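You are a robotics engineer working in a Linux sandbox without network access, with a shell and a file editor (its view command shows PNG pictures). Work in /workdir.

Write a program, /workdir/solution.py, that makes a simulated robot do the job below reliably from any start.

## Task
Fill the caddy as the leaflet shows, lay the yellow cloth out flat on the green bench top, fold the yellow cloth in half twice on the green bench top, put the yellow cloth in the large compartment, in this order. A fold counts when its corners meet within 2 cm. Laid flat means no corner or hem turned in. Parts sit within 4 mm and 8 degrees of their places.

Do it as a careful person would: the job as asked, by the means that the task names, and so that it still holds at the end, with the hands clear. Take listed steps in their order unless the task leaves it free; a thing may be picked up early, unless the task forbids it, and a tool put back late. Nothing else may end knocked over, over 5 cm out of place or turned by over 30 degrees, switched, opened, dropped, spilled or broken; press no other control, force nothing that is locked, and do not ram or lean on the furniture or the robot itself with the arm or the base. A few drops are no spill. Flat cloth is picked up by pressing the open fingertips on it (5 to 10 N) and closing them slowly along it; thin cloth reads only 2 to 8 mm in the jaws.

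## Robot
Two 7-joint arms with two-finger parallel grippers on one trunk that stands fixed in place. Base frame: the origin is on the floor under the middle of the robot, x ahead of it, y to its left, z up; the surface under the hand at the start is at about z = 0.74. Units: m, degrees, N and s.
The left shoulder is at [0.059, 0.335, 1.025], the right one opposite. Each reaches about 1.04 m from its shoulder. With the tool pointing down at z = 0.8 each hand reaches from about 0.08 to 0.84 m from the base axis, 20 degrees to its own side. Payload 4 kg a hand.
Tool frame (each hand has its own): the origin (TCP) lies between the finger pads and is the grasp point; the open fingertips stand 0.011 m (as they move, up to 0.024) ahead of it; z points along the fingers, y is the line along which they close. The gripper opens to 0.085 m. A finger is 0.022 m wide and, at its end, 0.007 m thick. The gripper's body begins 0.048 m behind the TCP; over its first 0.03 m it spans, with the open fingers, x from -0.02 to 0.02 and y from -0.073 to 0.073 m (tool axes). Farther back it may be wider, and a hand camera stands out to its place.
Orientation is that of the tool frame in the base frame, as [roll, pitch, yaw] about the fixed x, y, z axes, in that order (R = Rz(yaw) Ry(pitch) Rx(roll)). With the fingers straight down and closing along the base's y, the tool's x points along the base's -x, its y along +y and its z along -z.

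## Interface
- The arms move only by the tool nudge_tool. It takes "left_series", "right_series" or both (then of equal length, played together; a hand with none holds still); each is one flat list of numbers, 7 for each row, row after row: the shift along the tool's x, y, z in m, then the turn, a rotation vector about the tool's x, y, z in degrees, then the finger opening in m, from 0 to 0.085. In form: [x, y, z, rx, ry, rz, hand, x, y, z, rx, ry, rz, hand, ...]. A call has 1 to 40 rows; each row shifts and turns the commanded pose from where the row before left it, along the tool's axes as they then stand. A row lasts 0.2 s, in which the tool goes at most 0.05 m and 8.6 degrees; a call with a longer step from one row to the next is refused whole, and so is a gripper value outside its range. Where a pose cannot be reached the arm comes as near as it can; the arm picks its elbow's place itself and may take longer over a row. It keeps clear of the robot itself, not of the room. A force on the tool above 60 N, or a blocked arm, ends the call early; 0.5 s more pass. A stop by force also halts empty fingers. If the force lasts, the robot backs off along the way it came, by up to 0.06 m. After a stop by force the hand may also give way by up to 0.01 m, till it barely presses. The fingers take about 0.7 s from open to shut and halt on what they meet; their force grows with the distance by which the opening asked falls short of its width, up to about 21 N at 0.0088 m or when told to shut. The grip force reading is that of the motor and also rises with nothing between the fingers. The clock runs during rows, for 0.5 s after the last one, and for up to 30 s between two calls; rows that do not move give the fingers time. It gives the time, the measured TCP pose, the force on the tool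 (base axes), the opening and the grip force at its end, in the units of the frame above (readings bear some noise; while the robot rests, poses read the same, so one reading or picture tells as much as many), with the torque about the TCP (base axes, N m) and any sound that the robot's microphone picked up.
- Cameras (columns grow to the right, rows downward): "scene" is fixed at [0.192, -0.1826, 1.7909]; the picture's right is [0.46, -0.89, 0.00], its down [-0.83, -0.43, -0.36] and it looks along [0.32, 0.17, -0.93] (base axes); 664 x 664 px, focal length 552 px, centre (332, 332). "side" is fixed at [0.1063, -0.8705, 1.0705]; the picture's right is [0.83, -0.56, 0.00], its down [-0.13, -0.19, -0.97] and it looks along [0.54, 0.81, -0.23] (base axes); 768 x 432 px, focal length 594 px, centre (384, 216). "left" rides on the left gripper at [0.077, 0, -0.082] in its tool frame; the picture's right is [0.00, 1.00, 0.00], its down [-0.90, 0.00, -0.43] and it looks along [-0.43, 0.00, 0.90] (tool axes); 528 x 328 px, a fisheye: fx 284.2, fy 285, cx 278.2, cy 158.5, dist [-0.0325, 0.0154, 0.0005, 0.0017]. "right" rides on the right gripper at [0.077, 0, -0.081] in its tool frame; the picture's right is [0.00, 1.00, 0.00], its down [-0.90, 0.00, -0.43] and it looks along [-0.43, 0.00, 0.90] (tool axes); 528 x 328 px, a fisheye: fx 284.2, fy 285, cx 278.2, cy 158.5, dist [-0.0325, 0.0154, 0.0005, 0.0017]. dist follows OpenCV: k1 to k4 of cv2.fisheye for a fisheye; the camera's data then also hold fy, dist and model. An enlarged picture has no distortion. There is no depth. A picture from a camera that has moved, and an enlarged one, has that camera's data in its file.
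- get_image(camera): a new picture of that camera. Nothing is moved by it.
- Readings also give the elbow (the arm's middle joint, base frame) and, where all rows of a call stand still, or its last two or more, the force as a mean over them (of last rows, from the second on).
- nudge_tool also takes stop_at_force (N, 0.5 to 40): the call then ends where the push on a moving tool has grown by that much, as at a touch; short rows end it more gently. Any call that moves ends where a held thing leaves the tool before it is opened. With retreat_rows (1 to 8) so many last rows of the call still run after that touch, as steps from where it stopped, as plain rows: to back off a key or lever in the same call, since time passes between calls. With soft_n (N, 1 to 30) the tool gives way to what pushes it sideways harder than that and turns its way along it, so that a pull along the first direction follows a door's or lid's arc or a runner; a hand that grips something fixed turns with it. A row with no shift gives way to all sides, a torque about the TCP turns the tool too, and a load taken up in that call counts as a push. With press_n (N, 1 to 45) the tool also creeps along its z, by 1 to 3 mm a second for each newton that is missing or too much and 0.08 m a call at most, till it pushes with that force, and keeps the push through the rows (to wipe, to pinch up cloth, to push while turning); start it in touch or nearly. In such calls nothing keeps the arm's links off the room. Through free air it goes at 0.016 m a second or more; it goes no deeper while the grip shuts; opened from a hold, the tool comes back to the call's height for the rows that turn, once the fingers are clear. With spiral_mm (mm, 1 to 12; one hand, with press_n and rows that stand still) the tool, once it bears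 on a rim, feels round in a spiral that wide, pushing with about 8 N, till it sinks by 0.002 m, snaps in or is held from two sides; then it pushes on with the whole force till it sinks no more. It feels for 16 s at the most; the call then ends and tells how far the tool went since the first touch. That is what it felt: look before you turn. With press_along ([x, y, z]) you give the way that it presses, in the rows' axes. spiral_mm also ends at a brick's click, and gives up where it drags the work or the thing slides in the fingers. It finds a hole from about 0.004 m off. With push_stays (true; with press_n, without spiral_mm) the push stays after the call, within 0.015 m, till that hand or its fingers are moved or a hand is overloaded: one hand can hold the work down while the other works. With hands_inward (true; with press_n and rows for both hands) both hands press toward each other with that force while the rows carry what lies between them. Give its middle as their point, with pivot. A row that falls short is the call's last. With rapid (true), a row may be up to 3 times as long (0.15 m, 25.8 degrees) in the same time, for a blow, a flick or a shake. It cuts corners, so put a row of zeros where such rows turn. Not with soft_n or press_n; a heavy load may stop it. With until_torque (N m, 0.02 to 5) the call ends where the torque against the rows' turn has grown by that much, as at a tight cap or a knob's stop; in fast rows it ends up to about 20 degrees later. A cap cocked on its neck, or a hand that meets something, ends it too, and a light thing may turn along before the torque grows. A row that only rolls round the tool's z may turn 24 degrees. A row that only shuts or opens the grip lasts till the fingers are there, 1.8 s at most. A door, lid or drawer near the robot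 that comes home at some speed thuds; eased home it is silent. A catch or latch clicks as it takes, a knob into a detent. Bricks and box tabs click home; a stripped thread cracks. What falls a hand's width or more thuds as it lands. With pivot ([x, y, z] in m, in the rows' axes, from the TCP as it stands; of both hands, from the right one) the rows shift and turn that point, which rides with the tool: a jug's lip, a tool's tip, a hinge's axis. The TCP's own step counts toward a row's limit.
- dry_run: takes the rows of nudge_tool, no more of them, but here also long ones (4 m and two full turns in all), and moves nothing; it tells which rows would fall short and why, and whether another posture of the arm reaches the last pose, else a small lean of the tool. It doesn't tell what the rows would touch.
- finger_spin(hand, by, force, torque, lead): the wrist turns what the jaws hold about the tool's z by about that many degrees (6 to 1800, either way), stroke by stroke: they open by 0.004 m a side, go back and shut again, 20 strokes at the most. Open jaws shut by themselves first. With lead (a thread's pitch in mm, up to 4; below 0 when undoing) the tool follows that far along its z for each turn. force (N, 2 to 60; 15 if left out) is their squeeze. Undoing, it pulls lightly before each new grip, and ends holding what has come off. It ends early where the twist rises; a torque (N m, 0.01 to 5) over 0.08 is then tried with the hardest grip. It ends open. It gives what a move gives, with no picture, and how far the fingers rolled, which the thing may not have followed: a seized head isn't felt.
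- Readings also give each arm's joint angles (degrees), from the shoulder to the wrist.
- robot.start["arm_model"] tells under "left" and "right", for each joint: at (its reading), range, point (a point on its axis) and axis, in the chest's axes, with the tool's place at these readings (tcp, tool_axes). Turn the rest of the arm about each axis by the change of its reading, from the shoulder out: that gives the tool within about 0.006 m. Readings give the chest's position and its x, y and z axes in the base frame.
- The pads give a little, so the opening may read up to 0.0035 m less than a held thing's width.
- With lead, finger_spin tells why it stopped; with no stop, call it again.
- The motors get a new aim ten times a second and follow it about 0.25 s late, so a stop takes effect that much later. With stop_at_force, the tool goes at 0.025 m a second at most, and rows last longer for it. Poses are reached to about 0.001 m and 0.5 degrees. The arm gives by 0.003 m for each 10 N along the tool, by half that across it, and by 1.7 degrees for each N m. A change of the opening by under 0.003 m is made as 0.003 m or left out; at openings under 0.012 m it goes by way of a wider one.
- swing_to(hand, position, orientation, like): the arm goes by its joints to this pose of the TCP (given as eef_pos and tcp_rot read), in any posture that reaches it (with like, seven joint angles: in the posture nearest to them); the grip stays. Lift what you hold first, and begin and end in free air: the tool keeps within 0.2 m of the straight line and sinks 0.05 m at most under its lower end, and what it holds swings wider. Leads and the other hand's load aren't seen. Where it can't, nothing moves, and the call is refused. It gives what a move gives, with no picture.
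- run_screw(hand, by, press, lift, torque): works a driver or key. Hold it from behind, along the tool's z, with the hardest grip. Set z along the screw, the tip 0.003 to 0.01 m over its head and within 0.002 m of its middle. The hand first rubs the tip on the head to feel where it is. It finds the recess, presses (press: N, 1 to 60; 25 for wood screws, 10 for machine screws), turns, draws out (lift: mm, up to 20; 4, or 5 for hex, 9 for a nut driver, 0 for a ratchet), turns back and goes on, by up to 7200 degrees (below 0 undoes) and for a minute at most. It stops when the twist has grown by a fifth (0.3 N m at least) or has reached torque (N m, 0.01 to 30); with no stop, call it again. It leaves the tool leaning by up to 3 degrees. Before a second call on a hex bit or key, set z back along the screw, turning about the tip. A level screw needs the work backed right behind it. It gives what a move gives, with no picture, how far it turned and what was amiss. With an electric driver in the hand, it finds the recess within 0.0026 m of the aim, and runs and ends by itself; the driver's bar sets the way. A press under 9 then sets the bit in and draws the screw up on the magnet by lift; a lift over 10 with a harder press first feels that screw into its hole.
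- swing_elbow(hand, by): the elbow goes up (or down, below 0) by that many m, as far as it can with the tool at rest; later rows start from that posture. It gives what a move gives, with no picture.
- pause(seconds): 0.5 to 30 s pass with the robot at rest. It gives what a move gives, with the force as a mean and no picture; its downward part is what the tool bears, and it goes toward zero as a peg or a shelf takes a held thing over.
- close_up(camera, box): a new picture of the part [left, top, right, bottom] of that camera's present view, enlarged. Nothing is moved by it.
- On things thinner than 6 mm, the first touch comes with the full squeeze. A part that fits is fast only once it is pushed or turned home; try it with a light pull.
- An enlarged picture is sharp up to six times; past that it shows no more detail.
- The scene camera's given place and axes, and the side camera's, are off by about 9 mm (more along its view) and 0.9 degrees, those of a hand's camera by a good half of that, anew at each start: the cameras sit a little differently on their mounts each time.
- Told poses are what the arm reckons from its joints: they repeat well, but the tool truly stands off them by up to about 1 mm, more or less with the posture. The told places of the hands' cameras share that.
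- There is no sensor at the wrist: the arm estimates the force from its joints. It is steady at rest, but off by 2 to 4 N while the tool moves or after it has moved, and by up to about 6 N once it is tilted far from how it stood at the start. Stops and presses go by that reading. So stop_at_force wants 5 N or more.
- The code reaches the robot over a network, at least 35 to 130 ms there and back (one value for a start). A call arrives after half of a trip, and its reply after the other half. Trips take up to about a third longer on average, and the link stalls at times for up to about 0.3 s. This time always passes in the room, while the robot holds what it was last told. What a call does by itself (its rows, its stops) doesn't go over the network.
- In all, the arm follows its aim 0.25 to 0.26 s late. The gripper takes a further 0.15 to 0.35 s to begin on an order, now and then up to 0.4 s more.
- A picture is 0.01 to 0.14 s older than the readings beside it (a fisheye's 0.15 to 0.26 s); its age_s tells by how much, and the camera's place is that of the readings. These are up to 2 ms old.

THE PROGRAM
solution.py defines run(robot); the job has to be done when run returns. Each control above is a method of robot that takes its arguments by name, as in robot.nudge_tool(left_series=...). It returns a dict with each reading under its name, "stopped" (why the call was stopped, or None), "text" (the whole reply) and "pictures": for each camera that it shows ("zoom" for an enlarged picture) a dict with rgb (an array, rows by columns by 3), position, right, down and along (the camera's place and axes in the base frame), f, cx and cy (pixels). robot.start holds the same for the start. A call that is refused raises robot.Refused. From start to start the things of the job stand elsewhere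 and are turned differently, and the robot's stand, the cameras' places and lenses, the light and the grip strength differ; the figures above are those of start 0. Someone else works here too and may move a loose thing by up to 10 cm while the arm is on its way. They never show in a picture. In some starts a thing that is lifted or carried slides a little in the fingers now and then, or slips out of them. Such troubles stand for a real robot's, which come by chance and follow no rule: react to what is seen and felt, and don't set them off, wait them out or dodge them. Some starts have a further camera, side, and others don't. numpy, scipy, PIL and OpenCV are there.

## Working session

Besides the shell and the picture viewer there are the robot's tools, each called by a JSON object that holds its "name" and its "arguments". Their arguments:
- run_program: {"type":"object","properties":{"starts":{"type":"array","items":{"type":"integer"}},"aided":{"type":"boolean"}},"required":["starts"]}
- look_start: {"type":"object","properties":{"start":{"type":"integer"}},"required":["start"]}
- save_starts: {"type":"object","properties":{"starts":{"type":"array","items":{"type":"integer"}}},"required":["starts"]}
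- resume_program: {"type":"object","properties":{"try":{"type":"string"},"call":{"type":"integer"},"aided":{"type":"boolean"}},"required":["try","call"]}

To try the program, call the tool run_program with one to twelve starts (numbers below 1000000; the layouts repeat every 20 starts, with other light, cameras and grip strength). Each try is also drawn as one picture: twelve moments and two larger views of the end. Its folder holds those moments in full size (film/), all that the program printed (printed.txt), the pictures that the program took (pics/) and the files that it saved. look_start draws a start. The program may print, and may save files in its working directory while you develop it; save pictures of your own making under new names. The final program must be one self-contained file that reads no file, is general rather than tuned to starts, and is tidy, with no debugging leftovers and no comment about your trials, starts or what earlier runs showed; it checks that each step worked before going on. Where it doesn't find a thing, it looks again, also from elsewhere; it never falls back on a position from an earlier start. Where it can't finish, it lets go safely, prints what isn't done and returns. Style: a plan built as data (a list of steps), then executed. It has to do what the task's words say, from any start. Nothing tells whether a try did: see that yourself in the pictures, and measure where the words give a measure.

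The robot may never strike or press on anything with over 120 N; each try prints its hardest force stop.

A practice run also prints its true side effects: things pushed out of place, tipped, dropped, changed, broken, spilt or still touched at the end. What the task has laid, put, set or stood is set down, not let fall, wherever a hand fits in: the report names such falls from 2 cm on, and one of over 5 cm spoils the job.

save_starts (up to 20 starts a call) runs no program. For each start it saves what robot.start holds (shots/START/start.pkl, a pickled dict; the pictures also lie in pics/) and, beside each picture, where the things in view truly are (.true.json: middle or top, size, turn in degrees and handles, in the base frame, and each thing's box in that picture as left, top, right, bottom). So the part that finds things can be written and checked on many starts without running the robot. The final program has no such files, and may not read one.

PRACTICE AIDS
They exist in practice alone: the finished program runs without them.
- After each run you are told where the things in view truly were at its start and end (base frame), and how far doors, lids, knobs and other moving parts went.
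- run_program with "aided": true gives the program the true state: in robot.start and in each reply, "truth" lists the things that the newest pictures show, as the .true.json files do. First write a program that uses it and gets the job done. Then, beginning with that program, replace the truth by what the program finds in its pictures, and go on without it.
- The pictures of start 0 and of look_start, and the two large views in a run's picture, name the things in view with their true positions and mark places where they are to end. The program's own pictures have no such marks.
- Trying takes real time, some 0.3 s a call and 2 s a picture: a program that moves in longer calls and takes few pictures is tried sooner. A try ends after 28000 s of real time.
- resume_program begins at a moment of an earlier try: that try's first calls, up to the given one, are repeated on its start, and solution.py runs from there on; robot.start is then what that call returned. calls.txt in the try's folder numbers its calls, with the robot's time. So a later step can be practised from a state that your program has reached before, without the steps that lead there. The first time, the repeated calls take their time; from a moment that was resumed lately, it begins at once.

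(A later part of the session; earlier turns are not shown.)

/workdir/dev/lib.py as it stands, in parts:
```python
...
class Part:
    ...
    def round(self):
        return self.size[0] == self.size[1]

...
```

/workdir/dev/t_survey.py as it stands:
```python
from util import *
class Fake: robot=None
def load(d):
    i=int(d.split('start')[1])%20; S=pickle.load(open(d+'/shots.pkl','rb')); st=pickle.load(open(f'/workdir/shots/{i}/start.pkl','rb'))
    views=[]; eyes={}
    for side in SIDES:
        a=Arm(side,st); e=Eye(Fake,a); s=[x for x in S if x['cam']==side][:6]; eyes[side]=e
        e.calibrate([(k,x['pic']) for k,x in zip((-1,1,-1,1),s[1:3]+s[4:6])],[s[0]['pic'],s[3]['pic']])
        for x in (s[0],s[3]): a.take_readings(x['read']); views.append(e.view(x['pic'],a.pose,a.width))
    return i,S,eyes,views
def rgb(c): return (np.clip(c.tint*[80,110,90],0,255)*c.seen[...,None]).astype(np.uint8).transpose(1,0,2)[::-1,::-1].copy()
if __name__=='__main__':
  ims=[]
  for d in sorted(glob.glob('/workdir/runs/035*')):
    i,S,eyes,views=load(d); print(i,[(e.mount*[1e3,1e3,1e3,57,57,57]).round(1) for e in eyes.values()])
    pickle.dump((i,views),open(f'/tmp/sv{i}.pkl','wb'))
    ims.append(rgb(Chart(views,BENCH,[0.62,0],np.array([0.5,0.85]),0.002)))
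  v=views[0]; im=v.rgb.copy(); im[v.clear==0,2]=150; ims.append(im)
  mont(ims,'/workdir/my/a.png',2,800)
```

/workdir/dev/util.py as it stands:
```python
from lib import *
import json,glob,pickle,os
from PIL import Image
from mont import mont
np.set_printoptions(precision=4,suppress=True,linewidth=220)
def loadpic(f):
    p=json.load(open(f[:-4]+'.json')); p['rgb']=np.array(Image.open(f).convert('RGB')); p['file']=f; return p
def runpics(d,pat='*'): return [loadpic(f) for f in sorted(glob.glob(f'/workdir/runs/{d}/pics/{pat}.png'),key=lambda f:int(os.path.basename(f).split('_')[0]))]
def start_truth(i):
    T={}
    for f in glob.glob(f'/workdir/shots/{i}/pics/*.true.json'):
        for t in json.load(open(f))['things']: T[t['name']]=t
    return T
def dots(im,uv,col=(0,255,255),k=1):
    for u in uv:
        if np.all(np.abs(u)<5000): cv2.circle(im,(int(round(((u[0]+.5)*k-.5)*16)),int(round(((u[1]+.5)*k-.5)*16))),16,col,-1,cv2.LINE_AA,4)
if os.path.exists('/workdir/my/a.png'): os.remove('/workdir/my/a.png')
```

```bash
cd /workdir/dev; cat src/80_cloth.py src/90_plan.py
```

```text
# ---------------------------------------------------------------- spreading, folding and stowing the cloth

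TRAIL = Lay(0.36, 0.2, face=-1, course=(
    (0.418, 0, 0.378, 65, 90), (0.202, 0, 0.18, 40, 67), (0.018, 0, 0.01, 0, 20),
    (0.012, 0.021, 0.01, 0, 20), (0.005, -0.021, 0.01, 0, 20), (0, 0, 0.01, 0, 20)))
FETCH = Lay(0.26, 0.2, face=-1, hoist=True, course=((0.32, 0, 0.31, 65, 90), (0.15, 0, 0.13, 40, 67), (0, 0, 0.01, 0, 20)))
SPREAD = Lay(0.275, CLOTH_SIDE, face=-1, course=(
    (0.355, 0, 0.292, 65, 90), (0.275, 0, 0.255, 58, 86), (0.143, 0, 0.138, 40, 63), (0.03, 0, 0.008, 0, 12),
    (0.02, 0.035, 0.008, 0, 12), (0.008, -0.035, 0.008, 0, 12), (0, 0, 0.008, 0, 12)))
FIRST_FOLD = Lay(0.135, CLOTH_SIDE, hoist=True, course=(
    (0.235, 0, 0.153, 65, 90), (0.135, 0, 0.115, 58, 86), (0.062, 0, 0.068, 40, 76), (0, 0, 0.013, 0, 38)))
STOW = Lay(0.18, 0.21, course=((0.3, 0, 0.06, 0, 35), (0.2, 0, 0.06, 0, 35), (0.1, 0, 0.045, 0, 30), (0, 0, 0.019, 0, 13)))
CORNER_GAP = CLOTH_SIDE - np.sqrt(2) * NIP_DEPTH
# For cloth in so many layers: the least and the most that its outline measures when it lies neatly.
NEAT = {1: ((0.284, 0.284), (0.306, 0.306)), 2: ((0.284, 0.141), (0.307, 0.156)), 4: ((0.143, 0.143), (0.1605, 0.158))}


def second_fold(edge):
    """The Lay that draws the doubled strip in over the bench's end, this far back, which combs its corners out."""
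    return Lay(0.138, CLOTH_SIDE / 2, hoist=True, course=(
        (edge + 0.04, 0, 0.158, 65, 90), (edge + 0.04, 0, 0.07, 65, 90), (edge - 0.03, 0, 0.055, 55, 85),
        (edge - 0.14, 0, 0.03, 10, 45), (0, 0, 0.016, 0, 38)))


class Spoilt(Exception):
    """The cloth has to be laid out anew."""


class Folder:
    """Spreads the cloth, folds it and puts it into the caddy."""

    GOES = 60

    def __init__(self, place):
        self.place, self.rig, self.bench = place, place.rig, place.bench
        self.planner = Planner(place)
        self.dice = np.random.default_rng(0)
        self.home = self.find_home()
        self.where = Spot(self.bench.cloth.middle(self.home), 90.0)
        self.sheet, self.layers = None, 0
        self.last = None                # the Move by which it was laid
        self.closed = None              # the way from its middle to the side or corner that its folds have closed

    def find_home(self):
        """The middle of the roomiest place on the bench that is handy for both arms."""
        grid = block(np.arange(0.35, 0.7, 0.01), np.arange(-0.2, 0.4, 0.01), [0.0])[:, :2]
        room = np.minimum(self.planner.room(grid), self.bench.inset(grid))
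        return grid[np.argmin(length(grid - (0.5, 0.05)) + 3 * np.maximum(0.22 - room, 0))]

    # ---- looking

    def see(self, floor=BENCH):
        """The cloth as it lies now."""
        for shift in ((0.0, 0.0), (-0.06, 0.03), None):
            self.sheet = self.look(floor)
            if self.sheet is not None:
                note(self,self.sheet)
                return self.sheet
            if shift is not None:
                self.place.survey([], shift)
                self.where = replace(self.where, xy=self.bench.cloth.middle(self.home))
        raise Trouble("the cloth is not in sight")

    def look(self, floor):
        """The cloth, if it is about where it was, from as many views as it takes to see all its outline."""
        arm = self.rig.left if self.where.xy[1] > -0.05 else self.rig.right
        heading = min((self.where.yaw + 90, self.where.yaw - 90), key=lambda h: abs(wrap(h - arm.aim.heading)))
        views, target = [], self.where.xy
        for _ in range(4):
            views.append(self.place.look_at(arm, at_height(target, BENCH), 0.46, heading, None))
            sheet = self.outline(views, floor, 0.45, 0.002)
            if sheet is None:
                return None
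            pixels = views[-1].project(at_height(sheet.line, floor))
            box = np.clip([pixels.min(0) - 16, pixels.max(0) + 16], 0, views[-1].rgb.shape[1::-1])
            views[-1:] = [self.place.eyes[arm].look(box.ravel()), views[-1]]
            self.where = sheet.spot
            if not len(sheet.unseen):
                break
            target = (sheet.spot.xy + sheet.unseen.mean(0)) / 2
        return self.outline(views, floor, 0.26, 0.001)

    def outline(self, views, floor, reach, cell):
        chart = Chart(views, floor + 0.003, self.where.xy, reach, cell)
        lines = chart.outlines(is_yellow(chart))
        return Sheet(chart, lines[0]) if lines and area(lines[0]) > 0.004 else None

    def has_moved(self, sheet, arms):
        """Whether the hands' cameras show the cloth anywhere else than where it was seen."""
        chart = Chart([self.place.eyes[arm].look(None) for arm in arms], BENCH + 0.003, self.where.xy, 0.3, 0.002)
        gaps = sheet.patch.gap(chart.points)
        astray = (is_green(chart) & (gaps < -0.007)) | (is_yellow(chart) & (gaps > 0.03))
        log('  astray',int(astray.sum()*4))
        return astray.sum() * chart.cell ** 2 > 0.0006

    # ---- handling

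    def come_over(self, holds, opening):
        """Brings the hands over their Nips."""
        for arm in set(self.place.arms) - {hold.arm for hold in holds}:
            self.place.park(arm)
        sheet, self.sheet = self.sheet, None
        for hold in sorted(holds, key=lambda hold: length(hold.arm.aim.pos[:2] - self.where.xy)):
            self.place.reach(hold.arm, hold.on_bench(0.06, opening), opening=opening, speed=0.24, still=2)
        if self.layers and self.has_moved(sheet, [hold.arm for hold in holds]):
            raise Mishap("it is not where it was")

    def stroke(self, holds, openings):
        """Presses the fingertips down and runs them through these openings."""
        self.rig.move({hold.arm: [hold.on_bench(0.006, openings[0])] for hold in holds}, speed=0.15)
        asked = [openings[0]] * 3 + list(openings) + [openings[-1]] * 2
        reached = [openings[0]] * 5 + list(openings)
        self.rig.play({hold.arm: [(hold.on_bench(0.006, now), next_) for now, next_ in zip(reached, asked)]
                       for hold in holds}, press_n=holds[0].nip.press)

    @staticmethod
    def holding(move):
        return all(hold.nip.wad[0] < hold.arm.width < hold.nip.wad[1] for hold in move.holds)

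    def run(self, *keys, **options):
        """Runs the hands through key poses; returns why they stopped, or None."""
        return self.rig.move({arm: [poses[arm] for poses in keys] for arm in keys[0]}, short=True, **options)

    def shake_off(self, poses, **options):
        """Takes the hands to poses, also where cloth leaves the fingers on the way."""
        for _ in range(3):
            if not let_slip(self.run(poses, **options)):
                break

    def carry(self, move, keys, **options):
        """Runs the held cloth through key poses."""
        stopped = self.run(*keys, **options)
        if not self.holding(move):
            raise Mishap("it slipped out of the fingers")
        if stopped or any(length(arm.pose.pos - pose.pos) > 0.02 for arm, pose in keys[-1].items()):
            log('STOPPED',stopped,[round(length(arm.pose.pos-pose.pos),3) for arm,pose in keys[-1].items()])
            raise Mishap("the hands did not get through with it")

    def take(self, move):
        """Pinches the cloth up and lifts it a little."""
        span = move.holds[0].nip.span
        self.come_over(move.holds, span)
        if not self.planner.feasible(move, {hold.arm: hold.arm.joints for hold in move.holds}):
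            raise Mishap("the arms stand awkwardly")
        self.stroke(move.holds, np.linspace(span, 0.0, int(span / 0.0065) + 2))
        w=[h.arm.width for h in move.holds]
        self.rig.play({hold.arm: [(hold.arm.aim.shifted(0.001 * min(row, 6) * UP), 0.0) for row in range(1, 9)]
                       for hold in move.holds})
        v=[h.arm.width for h in move.holds]
        if self.holding(move):
            self.run(move.over_nips(0.05), speed=0.1)
        log('  lifted',w,v,[h.arm.width for h in move.holds])
        if not self.holding(move):
            self.let_go(move)
            raise Mishap("the fingers did not get hold of it")

    def let_go(self, move):
        """Lets go of the cloth where it was taken up."""
        self.shake_off(move.over_nips(0.012), speed=0.1)
        self.rig.grip({hold.arm: 0.03 for hold in move.holds}, 3)
        self.shake_off(move.over_nips(0.1))

    def put_back(self, move):
        """Brings what the hands still hold back to where it was taken up."""
        self.last = None
        self.shake_off({hold.arm: hold.arm.aim.at(max(hold.arm.aim.pos[2], BENCH + 0.09)) for hold in move.holds})
        self.shake_off(move.approach()[0])
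        self.let_go(move)

    def tauten(self, move, gap):
        """Draws the hands apart till the cloth is taut, to this gap at most; returns the Move with the gap reached."""
        stopped = self.run(replace(move, gap=gap).poses(move.lay.course[0]), speed=0.03, stop_at_force=6)
        tips = [hold.arm.pose.pos + fingertip(0.0) * hold.arm.pose.axes[:, 2] for hold in move.holds]
        log('  taut',bool(stopped),round(move.gap,3),round(length(tips[0]-tips[1]),3))
        return replace(move, gap=min(length(tips[0] - tips[1]) - 0.004 * bool(stopped), gap))

    def release(self, move):
        """Opens the leaning fingers so that the lower one stays where it is, and draws them away."""
        lay = move.lay
        rise = 0.55 * toward(lay.course[-1][-1])[1]
        steps = list(zip((0, 0, 0.008, 0.016, 0.024), (0.008, 0.016, 0.024, 0.024, 0.024)))
        self.rig.play({hold.arm: [(hold.arm.aim.shifted(rise * now * UP), asked) for now, asked in steps]
                       for hold in move.holds})
        for stage in lay.parting:
            self.shake_off(move.poses(stage, 0.024), speed=0.1)
        self.where = Spot(move.lane.place([lay.hang / 2 - 0.01, 0.0]), move.lane.yaw + 90 * (lay.width > lay.hang))
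        self.last = move

    def perform(self, move, gap=0.0):
        """Takes the cloth up, draws it out to a gap, lays it along its lane and lets go of it."""
        log('move',[(h.arm.side,h.facing,h.pitch,h.nip.point.round(3).tolist()) for h in move.holds],round(move.gap,3),move.lane.xy,round(move.lane.yaw),'face',move.lay.face)
        MOVES.append((len(SHOTS),[(h.nip.point,h.nip.inward) for h in move.holds],move.lane.xy,move.lane.yaw))
        self.take(move)
        try:
            self.carry(move, [*move.approach(), move.poses(move.lay.course[0])], speed=0.15, still=2)
            drawn = self.tauten(move, gap) if gap > move.gap + 0.002 else move
            self.carry(drawn, [drawn.poses(stage) for stage in move.lay.course[1:]], speed=0.1, still=1)
            log('  laid',[h.arm.width for h in move.holds],*[h.arm.force.round() for h in move.holds])
        except Mishap:
            self.put_back(move)
            raise
        self.release(drawn)

    # ---- spreading

    def pairs(self, sheet):
        """Pairs of Nips worth lifting the cloth by: (worth, left Nip, right Nip, gap to draw them out to)."""
        corners = [corner for corner in sheet.corners if corner.trust > 0.15]
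        for one, other in itertools.permutations(corners, 2):
            chord = one.tip - other.tip
            body = unit(-across(chord))
            if (sheet.line.mean(0) - one.tip) @ body > 0 and 0.19 < length(chord) < CLOTH_SIDE + 0.012:
                square = min(one.inward @ unit(body - unit(chord)), other.inward @ unit(body + unit(chord)))
                joined = square > 0.94 and length(chord) > 0.255
                worth = np.sqrt(one.trust * other.trust) * (1.0 + length(chord) if joined else 0.6)
                yield worth, Nip.at_corner(one, -45), Nip.at_corner(other, 45), CORNER_GAP + 0.003
        for corner, way in itertools.product(corners, (1, -1)):
            run = min(sheet.straight(corner, way) - 0.02, 0.25)
            if run > 0.16:
                nips = (Nip.at_corner(corner, -45 * way), Nip.at_hem(*sheet.hem_point(corner, way, run)))
                yield (0.8 * corner.trust * run / CLOTH_SIDE, *nips[::way], 0.0)

    def hang_out(self, sheet):
        """Lifts the cloth by two promising places and lays it out again; tells whether there are any."""
        options = [(worth * weight * self.dice.uniform(0.85, 1.0), face, *rest) for worth, *rest in self.pairs(sheet)
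                   for face, weight in ((-1, 1.0), (1, 0.5 if sheet.cover > 0.8 else 0.8)) if worth > 0.2]
        for worth, face, left, right, gap in sorted(options, key=lambda option: -option[0])[:10]:
            span = min(length(left.point - right.point), CORNER_GAP)
            move = self.planner.move_home((left, right), span, replace(SPREAD, face=face), self.home)
            if move is not None:
                log('pair',round(worth,2),'hem' if gap==0 else '')
                self.perform(move, gap)
                return True
            log('  no move for',round(worth,2),face)
        return False

    def toss(self, sheet):
        """Lifts the cloth by one of its sharpest corners and trails it over the bench."""
        corners = sorted(sheet.corners, key=lambda corner: corner.angle - 20 * corner.trust + self.dice.uniform(0, 25))
        for corner, face in itertools.product(corners, (-1, 1)):
            move = self.planner.move_home((Nip.at_corner(corner),), 0.0, replace(TRAIL, face=face), self.home)
            if move is not None:
                log('toss',round(corner.angle),round(corner.trust,2))
                return self.perform(move)
        self.fetch(sheet)

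    def fetch(self, sheet):
        """Lifts the cloth wherever a hand can, on the bench or in the large compartment, and trails it over the bench."""
        points = sheet.chart.points[::10, ::10].reshape(-1, 2)
        inside = self.bench.compartment_room(points)
        ease = np.minimum(np.maximum(inside, self.planner.room(points)) - 0.04, -sheet.patch.gap(points))
        for k in np.argsort(-ease * self.dice.uniform(0.5, 1.0, len(ease)))[:min(12, np.sum(ease > 0.005))]:
            floor = CADDY_FLOOR - BENCH if inside[k] > 0 else 0.0
            nip = Nip(points[k], toward(self.dice.uniform(0, 360)), span=0.06, still=0.0, floor=floor)
            move = self.planner.move_home((nip,), 0.0, FETCH, self.home)
            if move is not None:
                log('fetch')
                return self.perform(move)
        raise Trouble("no hand can take the cloth up")

    def wipe(self, lacks):
        """Strokes the cloth out toward one or two Lacks, which flattens ridges and what is turned up there."""
        nips = [Nip(lack.point + min(0.058 + lack.depth, 0.082) * lack.inward, lack.inward, span=0.084, roll=-2, press=7)
                for lack in lacks]
        for choice in [nips] + [[nip] for nip in nips]:
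            for crew in self.planner.crews(choice)[:1]:
                holds = [hold for hold, _ in crew]
                log('wipe',[(h.arm.side,h.pitch,h.nip.point.round(3).tolist()) for h in holds])
                MOVES.append((len(SHOTS),[(h.nip.point,h.nip.inward) for h in holds],holds[0].nip.point,0))
                self.come_over(holds, 0.0)
                self.stroke(holds, np.linspace(0.0, 0.084, 11))
                self.shake_off({hold.arm: hold.on_bench(0.06, 0.084) for hold in holds})
                return True
        return False

    def spread(self):
        covers, shortfall, self.layers = [], np.inf, 0
        for go in range(self.GOES):
            try:
                sheet = self.see()
                lacks = [lack for lack in sheet.lacks((CLOTH_SIDE, CLOTH_SIDE)) if lack.depth > min(0.007 + 0.0001 * go, 0.01)]
                if not lacks:
                    return
                before, shortfall = shortfall, sum(lack.depth - 0.004 for lack in lacks)
                if sheet.cover > 0.86 and lacks[0].depth < 0.04 and shortfall < 0.8 * before and self.wipe(lacks[:2]):
                    continue
                covers, shortfall = covers + [sheet.cover], np.inf
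                stuck = len(covers) > 2 and max(covers[-2:]) < min(covers[-3] + 0.05, 0.75)
                if stuck or sheet.cover < 0.33 or not self.hang_out(sheet):
                    covers = []
                    self.toss(sheet)
            except Mishap as mishap:
                print(f"cloth: {mishap}")
                log('MISHAP',mishap)
                self.place.retire()
        raise Trouble("the cloth does not come to lie flat")

    # ---- folding

    def expect(self, layers, floor=BENCH):
        """Looks at the cloth, which should lie neatly in so many layers."""
        sheet = self.sheet if self.sheet is not None else self.see(floor)
        least, most = NEAT[layers]
        lack = sheet.lacks(CLOTH_SIDE * np.array({1: (1, 1), 2: (1, 0.5), 4: (0.5, 0.5)}[layers]))[0].depth
        fill = area(sheet.line) / sheet.size.prod()
        log('expect',layers,(sheet.size*1000).round(),'lack',round(lack*1000),'fill %.3f'%fill)
        if np.any(sheet.size < least) or np.any(sheet.size > most) or lack > 0.012 or fill < 0.93:
            raise Spoilt("it does not lie as it should")
        self.layers = layers
        return sheet

    def fold_once(self):
        """Pinches the flat cloth up along its middle with both hands and lays it down doubled."""
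        spot, gap, options = self.expect(1).spot, CLOTH_SIDE - 0.037, []
        for trail in (toward(spot.yaw + turn) for turn in (0, 90, 180, 270)):
            nips = [Nip.at_crease(spot.xy + side * gap / 2 * across(trail), trail, (0.0009, 0.0048)) for side in (1, -1)]
            move = self.planner.move_home(nips, gap * 1.023, FIRST_FOLD, self.home)
            if move is not None:
                curled_below = self.last is not None and trail @ toward(self.last.lane.yaw) > -0.5
                options.append((sum(abs(hold.pitch) for hold in move.holds) + abs(wrap(move.lane.yaw - bearing(trail))) / 10
                                + 15 * curled_below + self.dice.uniform(0, 5), move))
        if not options:
            raise Spoilt("the hands cannot reach its middle")
        move = min(options, key=lambda option: option[0])[1]
        log('fold 1 along last trail',self.last and round(move.holds[0].nip.inward@toward(self.last.lane.yaw),1))
        self.perform(move)
        self.closed = -toward(move.lane.yaw)
        self.expect(2)

    def combing_lanes(self, holds):
        """Lanes that run in from the bench's left end, with room for the folded cloth and for towing it off."""
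        end, lanes = self.bench.left_end(), []
        for edge, aside in itertools.product(np.arange(0.26, 0.6, 0.04), np.arange(-0.26, 0.2, 0.03)):
            lane = replace(end, xy=end.place([-edge, aside]))
            swept = lane.place(block(np.linspace(-0.06, edge - 0.11, 8), (-0.075, 0.075), [0.0]))
            room = min(self.planner.room(swept).min(), self.bench.inset(swept).min())
            crowded = max(0.06 - room, 0) + max(0.2 - self.bench.caddy.gap(lane.xy, CADDY_SIZE), 0) / 4
            if room > 0.015 and holds[0].arm is self.rig.left:
                turn = abs(wrap(lane.yaw - bearing(holds[0].nip.inward)))
                cost = length(lane.xy - (0.45, 0.12)) + 4 * crowded + turn / 1000 + self.dice.uniform(0, 0.02)
                lanes.append((cost, second_fold(edge), lane))
        return sorted(lanes, key=lambda lane: lane[0])[:16]

    def fold_again(self):
        """Pinches the doubled cloth up at its middle with one hand and lays it down doubled again."""
        spot = self.expect(2).spot
        for trail in sorted((toward(spot.yaw + turn) for turn in (0, 180)), key=lambda way: -way[1]):
            move = self.planner.move((Nip.at_crease(spot.xy, trail, (0.0029, 0.0065)),), 0.0, self.combing_lanes)
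            if move is not None:
                log('fold 2')
                self.perform(move)
                self.closed = toward(move.lane.yaw + np.copysign(135, cross2(trail, self.closed)))
                self.expect(4)
                return
        raise Spoilt("the hand cannot reach its middle")

    # ---- stowing

    def towing_lanes(self, holds):
        """Lanes along the large compartment's diagonals to which the cloth can be towed."""
        caddy, start, lanes = self.bench.caddy, holds[0].nip.point, []
        middle = caddy.place(COMPARTMENT[0])
        for turn, skew in itertools.product((45, 135, 225, 315), (0, 7, -7, 14, -14)):
            yaw = caddy.yaw + turn + skew
            lane = Spot(middle - 0.08 * toward(yaw), yaw)
            head = lane.place(STOW.course[0][:2])
            path = np.vstack([np.linspace(start, head, 10), np.linspace(head, middle, 5)])
            room = min(self.bench.leaflet.gap(path).min() - 0.04, self.bench.inset(path).min())
            bend = abs(wrap(bearing(start - head) - yaw))
            if room > 0.02 and bend < 100:
                lanes.append((bend / 200 + abs(skew) / 80 + 6 * max(0.1 - room, 0), STOW, lane))
        return lanes

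    def stow(self):
        """Takes the folded cloth by its closed corner and tows it over the wall into the large compartment."""
        sheet = self.expect(4)
        self.place.sight_caddy()
        inward = min((toward(sheet.spot.yaw + turn) for turn in (45, 135, 225, 315)), key=lambda way: way @ self.closed)
        tip = sheet.spot.place(np.sign(sheet.spot.local(sheet.spot.xy - inward)) * sheet.size / 2)
        tip += inward * np.min((sheet.line - tip) @ inward)
        nip = Nip(tip + 0.03 * inward, inward, span=0.041, wad=(0.0009, 0.012), press=9)
        move = self.planner.move((nip,), 0.0, self.towing_lanes, Tow)
        if move is None:
            raise Spoilt("no hand can tow it to the caddy")
        self.perform(move)
        if self.bench.compartment_room(self.expect(4, CADDY_FLOOR).line).min() < -0.004:
            raise Spoilt("it does not lie within the compartment")
# ---------------------------------------------------------------- the plan

class Job:
    """The robot at its bench, with the helpers that the steps of the plan call on."""

    def __init__(self, robot):
        self.place = Workplace(robot)

    @cached_property
    def filler(self):
        return Filler(self.place)

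    @cached_property
    def folder(self):
        return Folder(self.place)


@dataclass(frozen=True)
class Step:
    name: str
    act: Callable
    goes: int = 1           # how often it is tried in a row


LAY_FLAT = Step("lay the cloth out flat", lambda job: job.folder.spread())
PLAN = [
    Step("look over the bench", lambda job: job.place.get_ready()),
    *(Step(f"put the {part.name} in its place", lambda job, part=part: job.filler.fit(part)) for part in PARTS),
    LAY_FLAT,
    Step("fold the cloth in half", lambda job: job.folder.fold_once(), goes=4),
    Step("fold the cloth in half again", lambda job: job.folder.fold_again(), goes=4),
    Step("put the cloth in the large compartment", lambda job: job.folder.stow(), goes=6),
    Step("take the hands clear", lambda job: job.place.retire()),
]
FRESH_STARTS = 1


def carry_out(job, step):
    for _ in range(step.goes):
        try:
            return step.act(job)
        except Mishap as mishap:
            print(f"{step.name}: {mishap}")
            log('MISHAP',step.name,mishap)
            job.place.retire()
    raise Trouble("it went amiss time and again")


def run(robot):
    robot=Spy(robot)
    job, index, fresh_starts = Job(robot), 0, 0
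    try:
        while index < len(PLAN):
            try:
                log('STEP',PLAN[index].name,robot.n)
                carry_out(job, PLAN[index])
                index += 1
            except Spoilt as reason:
                print(f"{PLAN[index].name}: {reason}")
                log('SPOILT',reason)
                fresh_starts += 1
                if fresh_starts > FRESH_STARTS:
                    raise Trouble("the cloth came out wrong time and again") from reason
                index = PLAN.index(LAY_FLAT)
        log('DONE')
    except (Trouble, robot.Refused) as trouble:
        log('TROUBLE',trouble)
        print(f"Stopped: {trouble}. Not done: " + "; ".join(step.name for step in PLAN[index:]))
    except Exception:
        import traceback; log(traceback.format_exc())
    finally: save_shots()
```

```bash
cd /workdir/dev; cat dbg.py empty.py fake.py; cat sub.py; cat lastn.sh; cat summ.py; ls
```

```text
# ---- development helpers
import pickle, time
np.set_printoptions(precision=4, suppress=True, linewidth=220)
SHOTS = []
LOG = open('log.txt', 'w')
def log(*a):
    print('[%.0f]' % LAST.get('clock', 0), *a, file=LOG, flush=True)
LAST = {}
class Spy:
    def __init__(s, robot):
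        s.robot = robot; s.start = robot.start; s.Refused = robot.Refused; s.n = 0; s.verbose = False
        LAST.update(robot.start)
    def __getattr__(s, name):
        def f(**kw):
            r = getattr(s.robot, name)(**kw); s.n += 1
            LAST.update(r)
            if name in ('get_image', 'close_up'):
                SHOTS.append(dict(n=s.n, cam=kw['camera'], pic=list(r['pictures'].values())[0], truth=r.get('truth'),
                                  read={k: v for k, v in LAST.items() if k not in ('pictures', 'text', 'truth', 'arm_model')}))
            if r.get('stopped') or any('sound' in k or 'heard' in k for k in r):
                if s.verbose or 'changed by as much' not in str(r.get('stopped')):
                    log('  !', s.n, name, str(r.get('stopped'))[:150], {k: v for k, v in r.items() if 'sound' in k or 'heard' in k})
            return r
        return f
def truth(name):
    for t in LAST.get('truth') or []:
        if name in t['name']: return t
def show(arm, tag=''):
    log(tag, arm.side, 'pos', arm.pose.pos, 'h %.1f' % arm.pose.heading, 'err', ((arm.pose.pos - arm.aim.pos) * 1000).round(1), 'F', arm.force, 'w', arm.width, 'q', np.degrees(arm.joints).round())
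def save_shots():
    pickle.dump(SHOTS, open('shots.pkl', 'wb'))
NAMES={'divider':'divider','cream brush':'cream shoe brush','black brush':'black shoe brush','dauber':'round dauber','red tin':'red wax tin'}
def tr(p): return truth(NAMES[p.name])
def off(p,s):
    t=tr(p)
    return t and ((s.local(t['centre'])*1000).round(1).tolist(),0 if p.round else round(float(wrap(s.yaw-t['yaw'],180)),1))
def offc(s):
    t=truth('wooden caddy')
    return t and ((s.local(t['centre'])*1000).round(1).tolist(),round(float(wrap(s.yaw-t['yaw'])),2))
def inhand(g):
    t=tr(g.part)
    return t and (((np.array(t['centre'])-g.arm.pose.pos)@g.arm.pose.axes-g.solid(np.array([0,0,g.part.size[2]/2])))*1000).round(1).tolist()+[t.get('tilt')]
def cloth(robot,tag,cam='scene'):
    if cam: robot.get_image(camera=cam)
    t=truth('cloth')
    if t is None: log(tag,'not seen'); return None
    c=np.array(t['own_corners']); d=[int(round(1000*length(c[i]-c[j]))) for i,j in ((0,1),(1,2),(2,3),(3,0),(0,2),(1,3))]
    log(tag,t['own_corners'],'open',t['lies_open'],'top',t['top_z'],'d',d)
    return c
def overhead(rig,arm,c,d=0.36,box=MIDDLE_BOX):
    for h in (20,60,100,0,140):
      for pitch in (0,10,20):
        p=viewing_pose(at_height(c,0.74),d,arm.sign*h,pitch)
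        if arm.posture(p) is not None:
            rig.travel(arm,p,0.86,still=3,opening=0.085); rig.robot.close_up(camera=arm.side,box=list(box)); return
def variant():
    try:
        n=int(open('/workdir/dev/counter').read())
        try: open('/workdir/dev/counter','w').write(str(n+1))
        except Exception as e: log('no write',e)
        return n
    except Exception as e: log('no read',e); return 0
MOVES=[]; SHEETS=[]
def note(f,s):
    t=truth('cloth'); c=np.array(t['own_corners']) if t else np.zeros((4,3))
    log('SEE',len(SHEETS),'cover %.2f size %s lacks %s'%(s.cover,(s.size*1000).round(),[int(1000*l.depth) for l in s.lacks((CLOTH_SIDE,CLOTH_SIDE))[:4]]),'UNSEEN'*(len(s.unseen)>0),'| open',t and t['lies_open'],'top',t and t['top_z'],'d',*[int(round(1000*length(c[i]-c[j]))) for i,j in ((0,1),(1,2),(2,3),(3,0),(0,2),(1,3))])
    SHEETS.append(dict(n=len(SHOTS),call=f.rig.robot.n,line=s.line,corner=s.chart.corner,cell=s.chart.cell,tint=np.float16(s.chart.tint),seen=s.chart.seen,truth=t,corners=[(k.tip,k.inward,k.trust) for k in s.corners]))
def save_shots():
    pickle.dump(SHOTS, open('shots.pkl', 'wb')); pickle.dump((SHEETS,MOVES),open('sheets.pkl','wb'))
def prep(robot,key):
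    """Workplace for a resumed run, cached under key"""
    import os
    f='/workdir/dev/cache/place_%s.pkl'%key; place=Workplace(robot)
    if os.path.exists(f):
        eyes,state=pickle.load(open(f,'rb'))
        for arm,eye in place.eyes.items(): eye.mount,eye.green=eyes[arm.side]
        def patch(d):
            p=Patch.__new__(Patch); p.chart=Chart.__new__(Chart); p.chart.__dict__.update(d[0]); p.gaps=d[1]; return p
        b=place.bench=Bench.__new__(Bench); b.size,b.reach=state['size'],state['reach']; b.top=Spot(*state['top']); b.caddy=Spot(*state['caddy'])
        b.leaflet,b.cloth=patch(state['leaflet']),patch(state['cloth']); b.spots={}
        for arm in place.arms: arm.room=b.hand_room
    else:
        place.get_ready(); b=place.bench; b.spots={}
        pickle.dump(({a.side:(e.mount,e.green) for a,e in place.eyes.items()},dict(size=b.size,reach=b.reach,top=(b.top.xy,b.top.yaw),caddy=(b.caddy.xy,b.caddy.yaw),leaflet=(b.leaflet.chart.__dict__,b.leaflet.gaps),cloth=(b.cloth.chart.__dict__,b.cloth.gaps))),open(f,'wb'))
    return place
def zs(robot,tag,cam='scene'):
    if cam: robot.get_image(camera=cam)
    t=truth('cloth'); c=np.array(t['own_corners'])
    log(tag,'z',[int(round((v[2]-BENCH)*1000)) for v in c],'d',*[int(round(1000*length(c[i]-c[j]))) for i,j in ((0,1),(1,2),(2,3),(3,0),(0,2),(1,3))],'open',t['lies_open'],'top',t['top_z'],'call',robot.n)
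    return c
def exp(f):
    def run(robot):
        robot=Spy(robot)
        try: f(robot)
        except Exception:
            import traceback; log(traceback.format_exc())
        finally: save_shots()
    return run
def watch(place,arm,target,heading,dist=0.3,pitches=(62,55,48,40)):
    for pitch in pitches:
        for turn in (0,10,-10,20,-20,35,-35,50,-50):
            p=viewing_pose(np.array(target),dist,heading+turn,pitch)
            if arm.posture(p) is not None and p.pos[2]>BENCH+0.04 and any(map(arm.can_run,arm.routes(p,CRUISE))):
                place.reach(arm,p,opening=0.085,still=2); log('watch',pitch,turn); return
    log('no watch')
def peek(place,arm,p,r=0.1):
    v=View({**CAMERA_AXES,'position':CAMERA_PLACE,'rgb':np.zeros((328,528,3)),'f':284,'cx':278,'cy':158,'model':'fisheye','dist':[-0.0325,0.0154,0.0005,0.0017]})
    q=(np.array(p)-arm.pose.pos)@arm.pose.axes; u=v.project(q); k=r*284/length(q-CAMERA_PLACE)
    place.rig.robot.close_up(camera=arm.side,box=[float(x) for x in np.clip((u[0]-k,u[1]-k*0.7,u[0]+k,u[1]+k*0.7),0,(528,328,528,328))])
"""Offline: a Workplace with a kinematic fake robot, for the planner."""
from t_survey import *
import time,lib
def bench_of(i):
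    f=f'/workdir/dev/cache/b{i}.pkl'
    if not os.path.exists(f):
        d=sorted(glob.glob(f'/workdir/runs/03[5678]_start{i}'))[-1]; _,S,eyes,views=load(d); b=Bench(views); b.spots={}
        os.makedirs('/workdir/dev/cache',exist_ok=True); pickle.dump(b,open(f,'wb'))
    return pickle.load(open(f,'rb'))
class R:
    def __init__(s,i): s.start=pickle.load(open(f'/workdir/shots/{i}/start.pkl','rb'))
def place_of(i):
    p=Workplace(R(i)); p.bench=bench_of(i)
    for a in p.arms: a.room=p.bench.hand_room
    return p
def sub(p,*pairs):
    s=open(p).read()
    for a,b in pairs:
        assert a in s,(p,a)
        s=s.replace(a,b)
    open(p,'w').write(s)
def between(p,a,b,new):
    s=open(p).read(); i=s.index(a); j=s.index(b,i+1) if b else len(s)
    open(p,'w').write(s[:i]+new+s[j:])
#!/bin/bash
# lastn.sh N pattern cols size: logs of the newest N runs and a montage of their own pictures matching pattern
cd /workdir/dev; python3 - "$@" <<'PY'
import sys,glob,pickle,os,re
from mont import mont
n=int(sys.argv[1]); pat=sys.argv[2] if len(sys.argv)>2 else ''; ims=[]
if os.path.exists('/workdir/my/a.png'): os.remove('/workdir/my/a.png')
for d in sorted(glob.glob('/workdir/runs/*'))[-n:]:
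    print('==',d[14:]); print(''.join(l[:230].rstrip()+'\n' for l in open(d+'/log.txt') if not re.search(os.environ.get('SKIP','^$'),l)),end='')
    if pat and os.path.exists(d+'/shots.pkl'): ims+=[s['pic']['rgb'] for s in pickle.load(open(d+'/shots.pkl','rb')) if re.search(pat,s['cam'])]
if ims: mont(ims[-int(os.environ.get('NMAX',24)):],'/workdir/my/a.png',int(sys.argv[3]),int(sys.argv[4]))
PY
"""summ.py pattern : one compact block per run"""
import sys,glob,re
for d in sorted(sum([glob.glob('/workdir/runs/'+a) for a in sys.argv[1].split(',')],[])):
    out=[]; t=0
    try: L=open(d+'/log.txt').read().splitlines()
    except Exception as e: print(d,e); continue
    for l in L:
        m=re.match(r'\[(\d+)\] +(.*)',l)
        if not m: out.append('\n   !'+l[-150:]) if 'Error' in l else None; continue
        t,x=int(m[1]),m[2]
        if x.startswith('STEP'):
            k={'lay the':'\n  LAY','fold the cloth in half again':'\n  F2','fold the':'\n  F1','put the cloth':'\n  STOW'}
            n=next((v for a,v in k.items() if x[5:].startswith(a)),None)
            if n: out.append(f'{n}@{x.split()[-1]}/{t}s')
        elif x.startswith('SEE '):
            m=re.match(r'SEE (\d+) cover (\S+) size \[ *(\d+)\. +(\d+)\. *\] lacks \[(\d+).*open (\S+) top (\S+) d (.*)',x)
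            if not m: out.append(x[:60]); continue
            c=float(m[2]); D=list(map(int,m[8].split())); top=0 if m[7]=='None' else round((float(m[7])-.74)*1000)
            cur=[o for o in out if o.startswith('\n  ')][-1][3:5]
            if cur=='LA': out.append(f'[{m[1]}: {c}'+(f' lack{m[5]} min{min(D[:4])}/{min(D[4:])} h{top}' if c>0.9 else '')+']')
            elif cur=='F1': out.append(f'[{m[1]}: {m[3]}x{m[4]} gaps{sorted(D)[:2]} h{top}]')
            else: out.append(f'[{m[1]}: {m[3]}x{m[4]} max{max(D)} {D} h{top}]')
        elif x.startswith('lifted'): out.append('w'+'/'.join(str(round(float(v)*1000,1)) for v in re.findall(r'[\d.e-]+',x.split('] [')[-1])))
        elif x.startswith('fold'): out.append('trail'+x.split()[-1])
        elif re.match('toss|pair|wipe|fetch',x): out.append(x.split()[0]+('-hem' if 'hem' in x else ''))
        elif x.startswith('move') and x.endswith('face 1') and [o for o in out if o.startswith('\n  ')][-1][3:5]=='LA': out.append('same')
        elif x.startswith('SEATED'): pass
        elif re.match('MISHAP|SPOILT|TROUBLE|STOPPED|LOST|DONE|unreach|!|REC|FINAL',x): out.append('<'+x[:int(sys.argv[2]) if len(sys.argv)>2 else 70]+'>')
    print('==',d.split('/')[-1],f'{t}s',' '.join(out))
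build.sh
cache
cam.py
common.py
common2.py
corners.py
counter
dbg.py
e1.py
e10.py
e11.py
e12.py
e13.py
e14.py
e15.py
e16.py
e17.py
e18.py
e19.py
e2.py
e20.py
e21.py
e22.py
e23.py
e24.py
e25.py
e26.py
e27.py
e28.py
e3.py
e4.py
e5.py
e6.py
e7.py
e8.py
e9.py
empty.py
fake.py
fb.py
fc.py
feat.py
folds.py
gal.py
kin.py
last.sh
lastn.sh
learn.py
lib.py
mont.py
old
pick.py
regen.py
sheets.py
src
src_bak_2030
stats.py
stats2.py
strip.py
sub.py
summ.py
t10.py
t11.py
t12.py
t13.py
t14.py
t2.py
t3.py
t4.py
t5.py
t6.py
t7.py
t8.py
t9.py
t_survey.py
t_trust.py
util.py
x0.py
```

```bash
cd /workdir/dev; cat t_trust.py; cat sheets.py; ls ../runs | tail -60 | tr '\n' ' '
```

```text
from corners import *
R=[]
for fn in sorted(glob.glob('cache/sh_*')):
    for d in pickle.load(open(fn,'rb')):
        if d['folded'] or d['k']==0: continue
        try: sh=sheet_of(d)
        except IndexError: continue
        if sh.cover>0.95: continue
        for co in sh.corners:
            e=length(d['c'][:,:2]-co.tip).min()
            dist=min(length(co.tip-p) for p in [d['move'][2]]) if d['move'] else -1
            far=max(length(sh.line-d['move'][2])) if d['move'] else -1
            R.append((co.trust,e,dist,far,{'toss':1,'pair':2}.get(d['kind'],0)+d['hem'],sh.cover,(co.tip-d['move'][2])@toward(d['move'][3]) if d['move'] else 0, max((sh.line-d['move'][2])@toward(d['move'][3])) if d['move'] else 0))
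R=np.array(R); np.save('cache/trust.npy',R)
"""sheets.py N cols size [first]: the charts of the newest N runs with true corners (cyan), found corners (red) and nips (blue)"""
from util import *
import sys
def draw(s,moves=(),tag=''):
    im=(np.clip(np.float32(s['tint'])*[80,110,90],0,255)*s['seen'][...,None]).astype(np.uint8).transpose(1,0,2)[::-1,::-1].copy()
    n=im.shape[0]; px=lambda p:tuple(int(round(v)) for v in (n-1-(np.array(p[:2])-s['corner'])[::-1]/s['cell']))
    if s['truth']:
        for k,c in enumerate(s['truth']['own_corners']):
            cv2.circle(im,px(c),9,(0,255,255),1); cv2.putText(im,str(k),tuple(np.add(px(c),9).tolist()),0,0.7,(0,255,255),2)
    for tip,inw,t in s['corners']:
        cv2.line(im,px(tip),px(tip-inw*(0.005+0.03*t)),(255,0,0),2)
    for m in moves:
        for p,d in m[1]: cv2.line(im,px(p),px(p-d*0.044),(0,0,255),3)
    cv2.putText(im,tag,(50,25),0,0.8,(255,255,255),2)
    return im
if __name__=='__main__':
    ims=[]; runs=sorted(glob.glob('/workdir/runs/*'))[-int(sys.argv[1]):] if sys.argv[1].isdigit() else sorted(sum([glob.glob('/workdir/runs/'+a) for a in sys.argv[1].split(',')],[]))
    for d in runs:
        if not os.path.exists(d+'/sheets.pkl'): continue
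        S,M=pickle.load(open(d+'/sheets.pkl','rb'))
        for k,s in list(enumerate(S))[:int(os.environ.get('KMAX',99))]:
            ims.append(draw(s,[m for m in M if m[0]==s['n']],f"s{d.split('start')[1]}.{k} c{s['call']} {s['truth'] and s['truth']['lies_open']}"))
    mont(ims[int(os.environ.get('FIRST',0)):][:int(os.environ.get('NMAX',48))],'/workdir/my/a.png',int(sys.argv[2]),int(sys.argv[3]))
066_start50 067_start46 068_start46 069_start46 070_start46 071_start46 072_start46 073_start46 074_start46 075_start46 076_start46 077_start45 078_start45 079_start45 080_start41 080_start42 080_start44 080_start45 080_start46 080_start47 080_start49 080_start52 080_start53 080_start54 081_start46 082_start46 083_start46 084_start46 085_start46 086_start46 087_start46 088_start46 089_start46 090_start46 091_start46 092_start46 093_start46 094_start46 095_start46 096_start46 097_start46 098_start46 099_start46 100_start46 101_start46 102_start46 103_start46 104_start46 105_start46 106_start46 107_start46 108_start46 109_start46 110_start46 111_start46 112_start46 113_start46 114_start46 115_start46 116_start46 # Notes (dev only)
```

```bash
cd /workdir/dev; python3 - <<'E'
import numpy as np
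from scipy.optimize import minimize
R=np.load('cache/trust.npy'); print(R.shape)
t,e,dist,far,kind,cover,back,maxback=R.T
y=e<0.012
lo=np.log(t/(1-t))
for name,m in (('toss',kind==1),('pair front',(kind>=2)&(back<0.1)),('pair rear',(kind>=2)&(back>=0.1)),('pair rear15',(kind>=2)&(back>=0.15))):
    m=m&(t>0.02)
    f=lambda x:np.mean(np.logaddexp(0,-(2*y[m]-1)*(x[0]*lo[m]+x[1])))
    r=minimize(f,[1,0]); r2=minimize(lambda x:f([1,x[0]]),[0]); print(name,m.sum(),y[m].mean().round(2),r.x.round(2),r2.x.round(2))
E
```

```text
(1122, 8)
toss 531 0.4 [1.1  0.24] [0.19]
pair front 201 0.28 [ 0.82 -0.46] [-0.41]
pair rear 184 0.54 [0.8  0.44] [0.53]
pair rear15 160 0.52 [0.72 0.32] [0.41]
```

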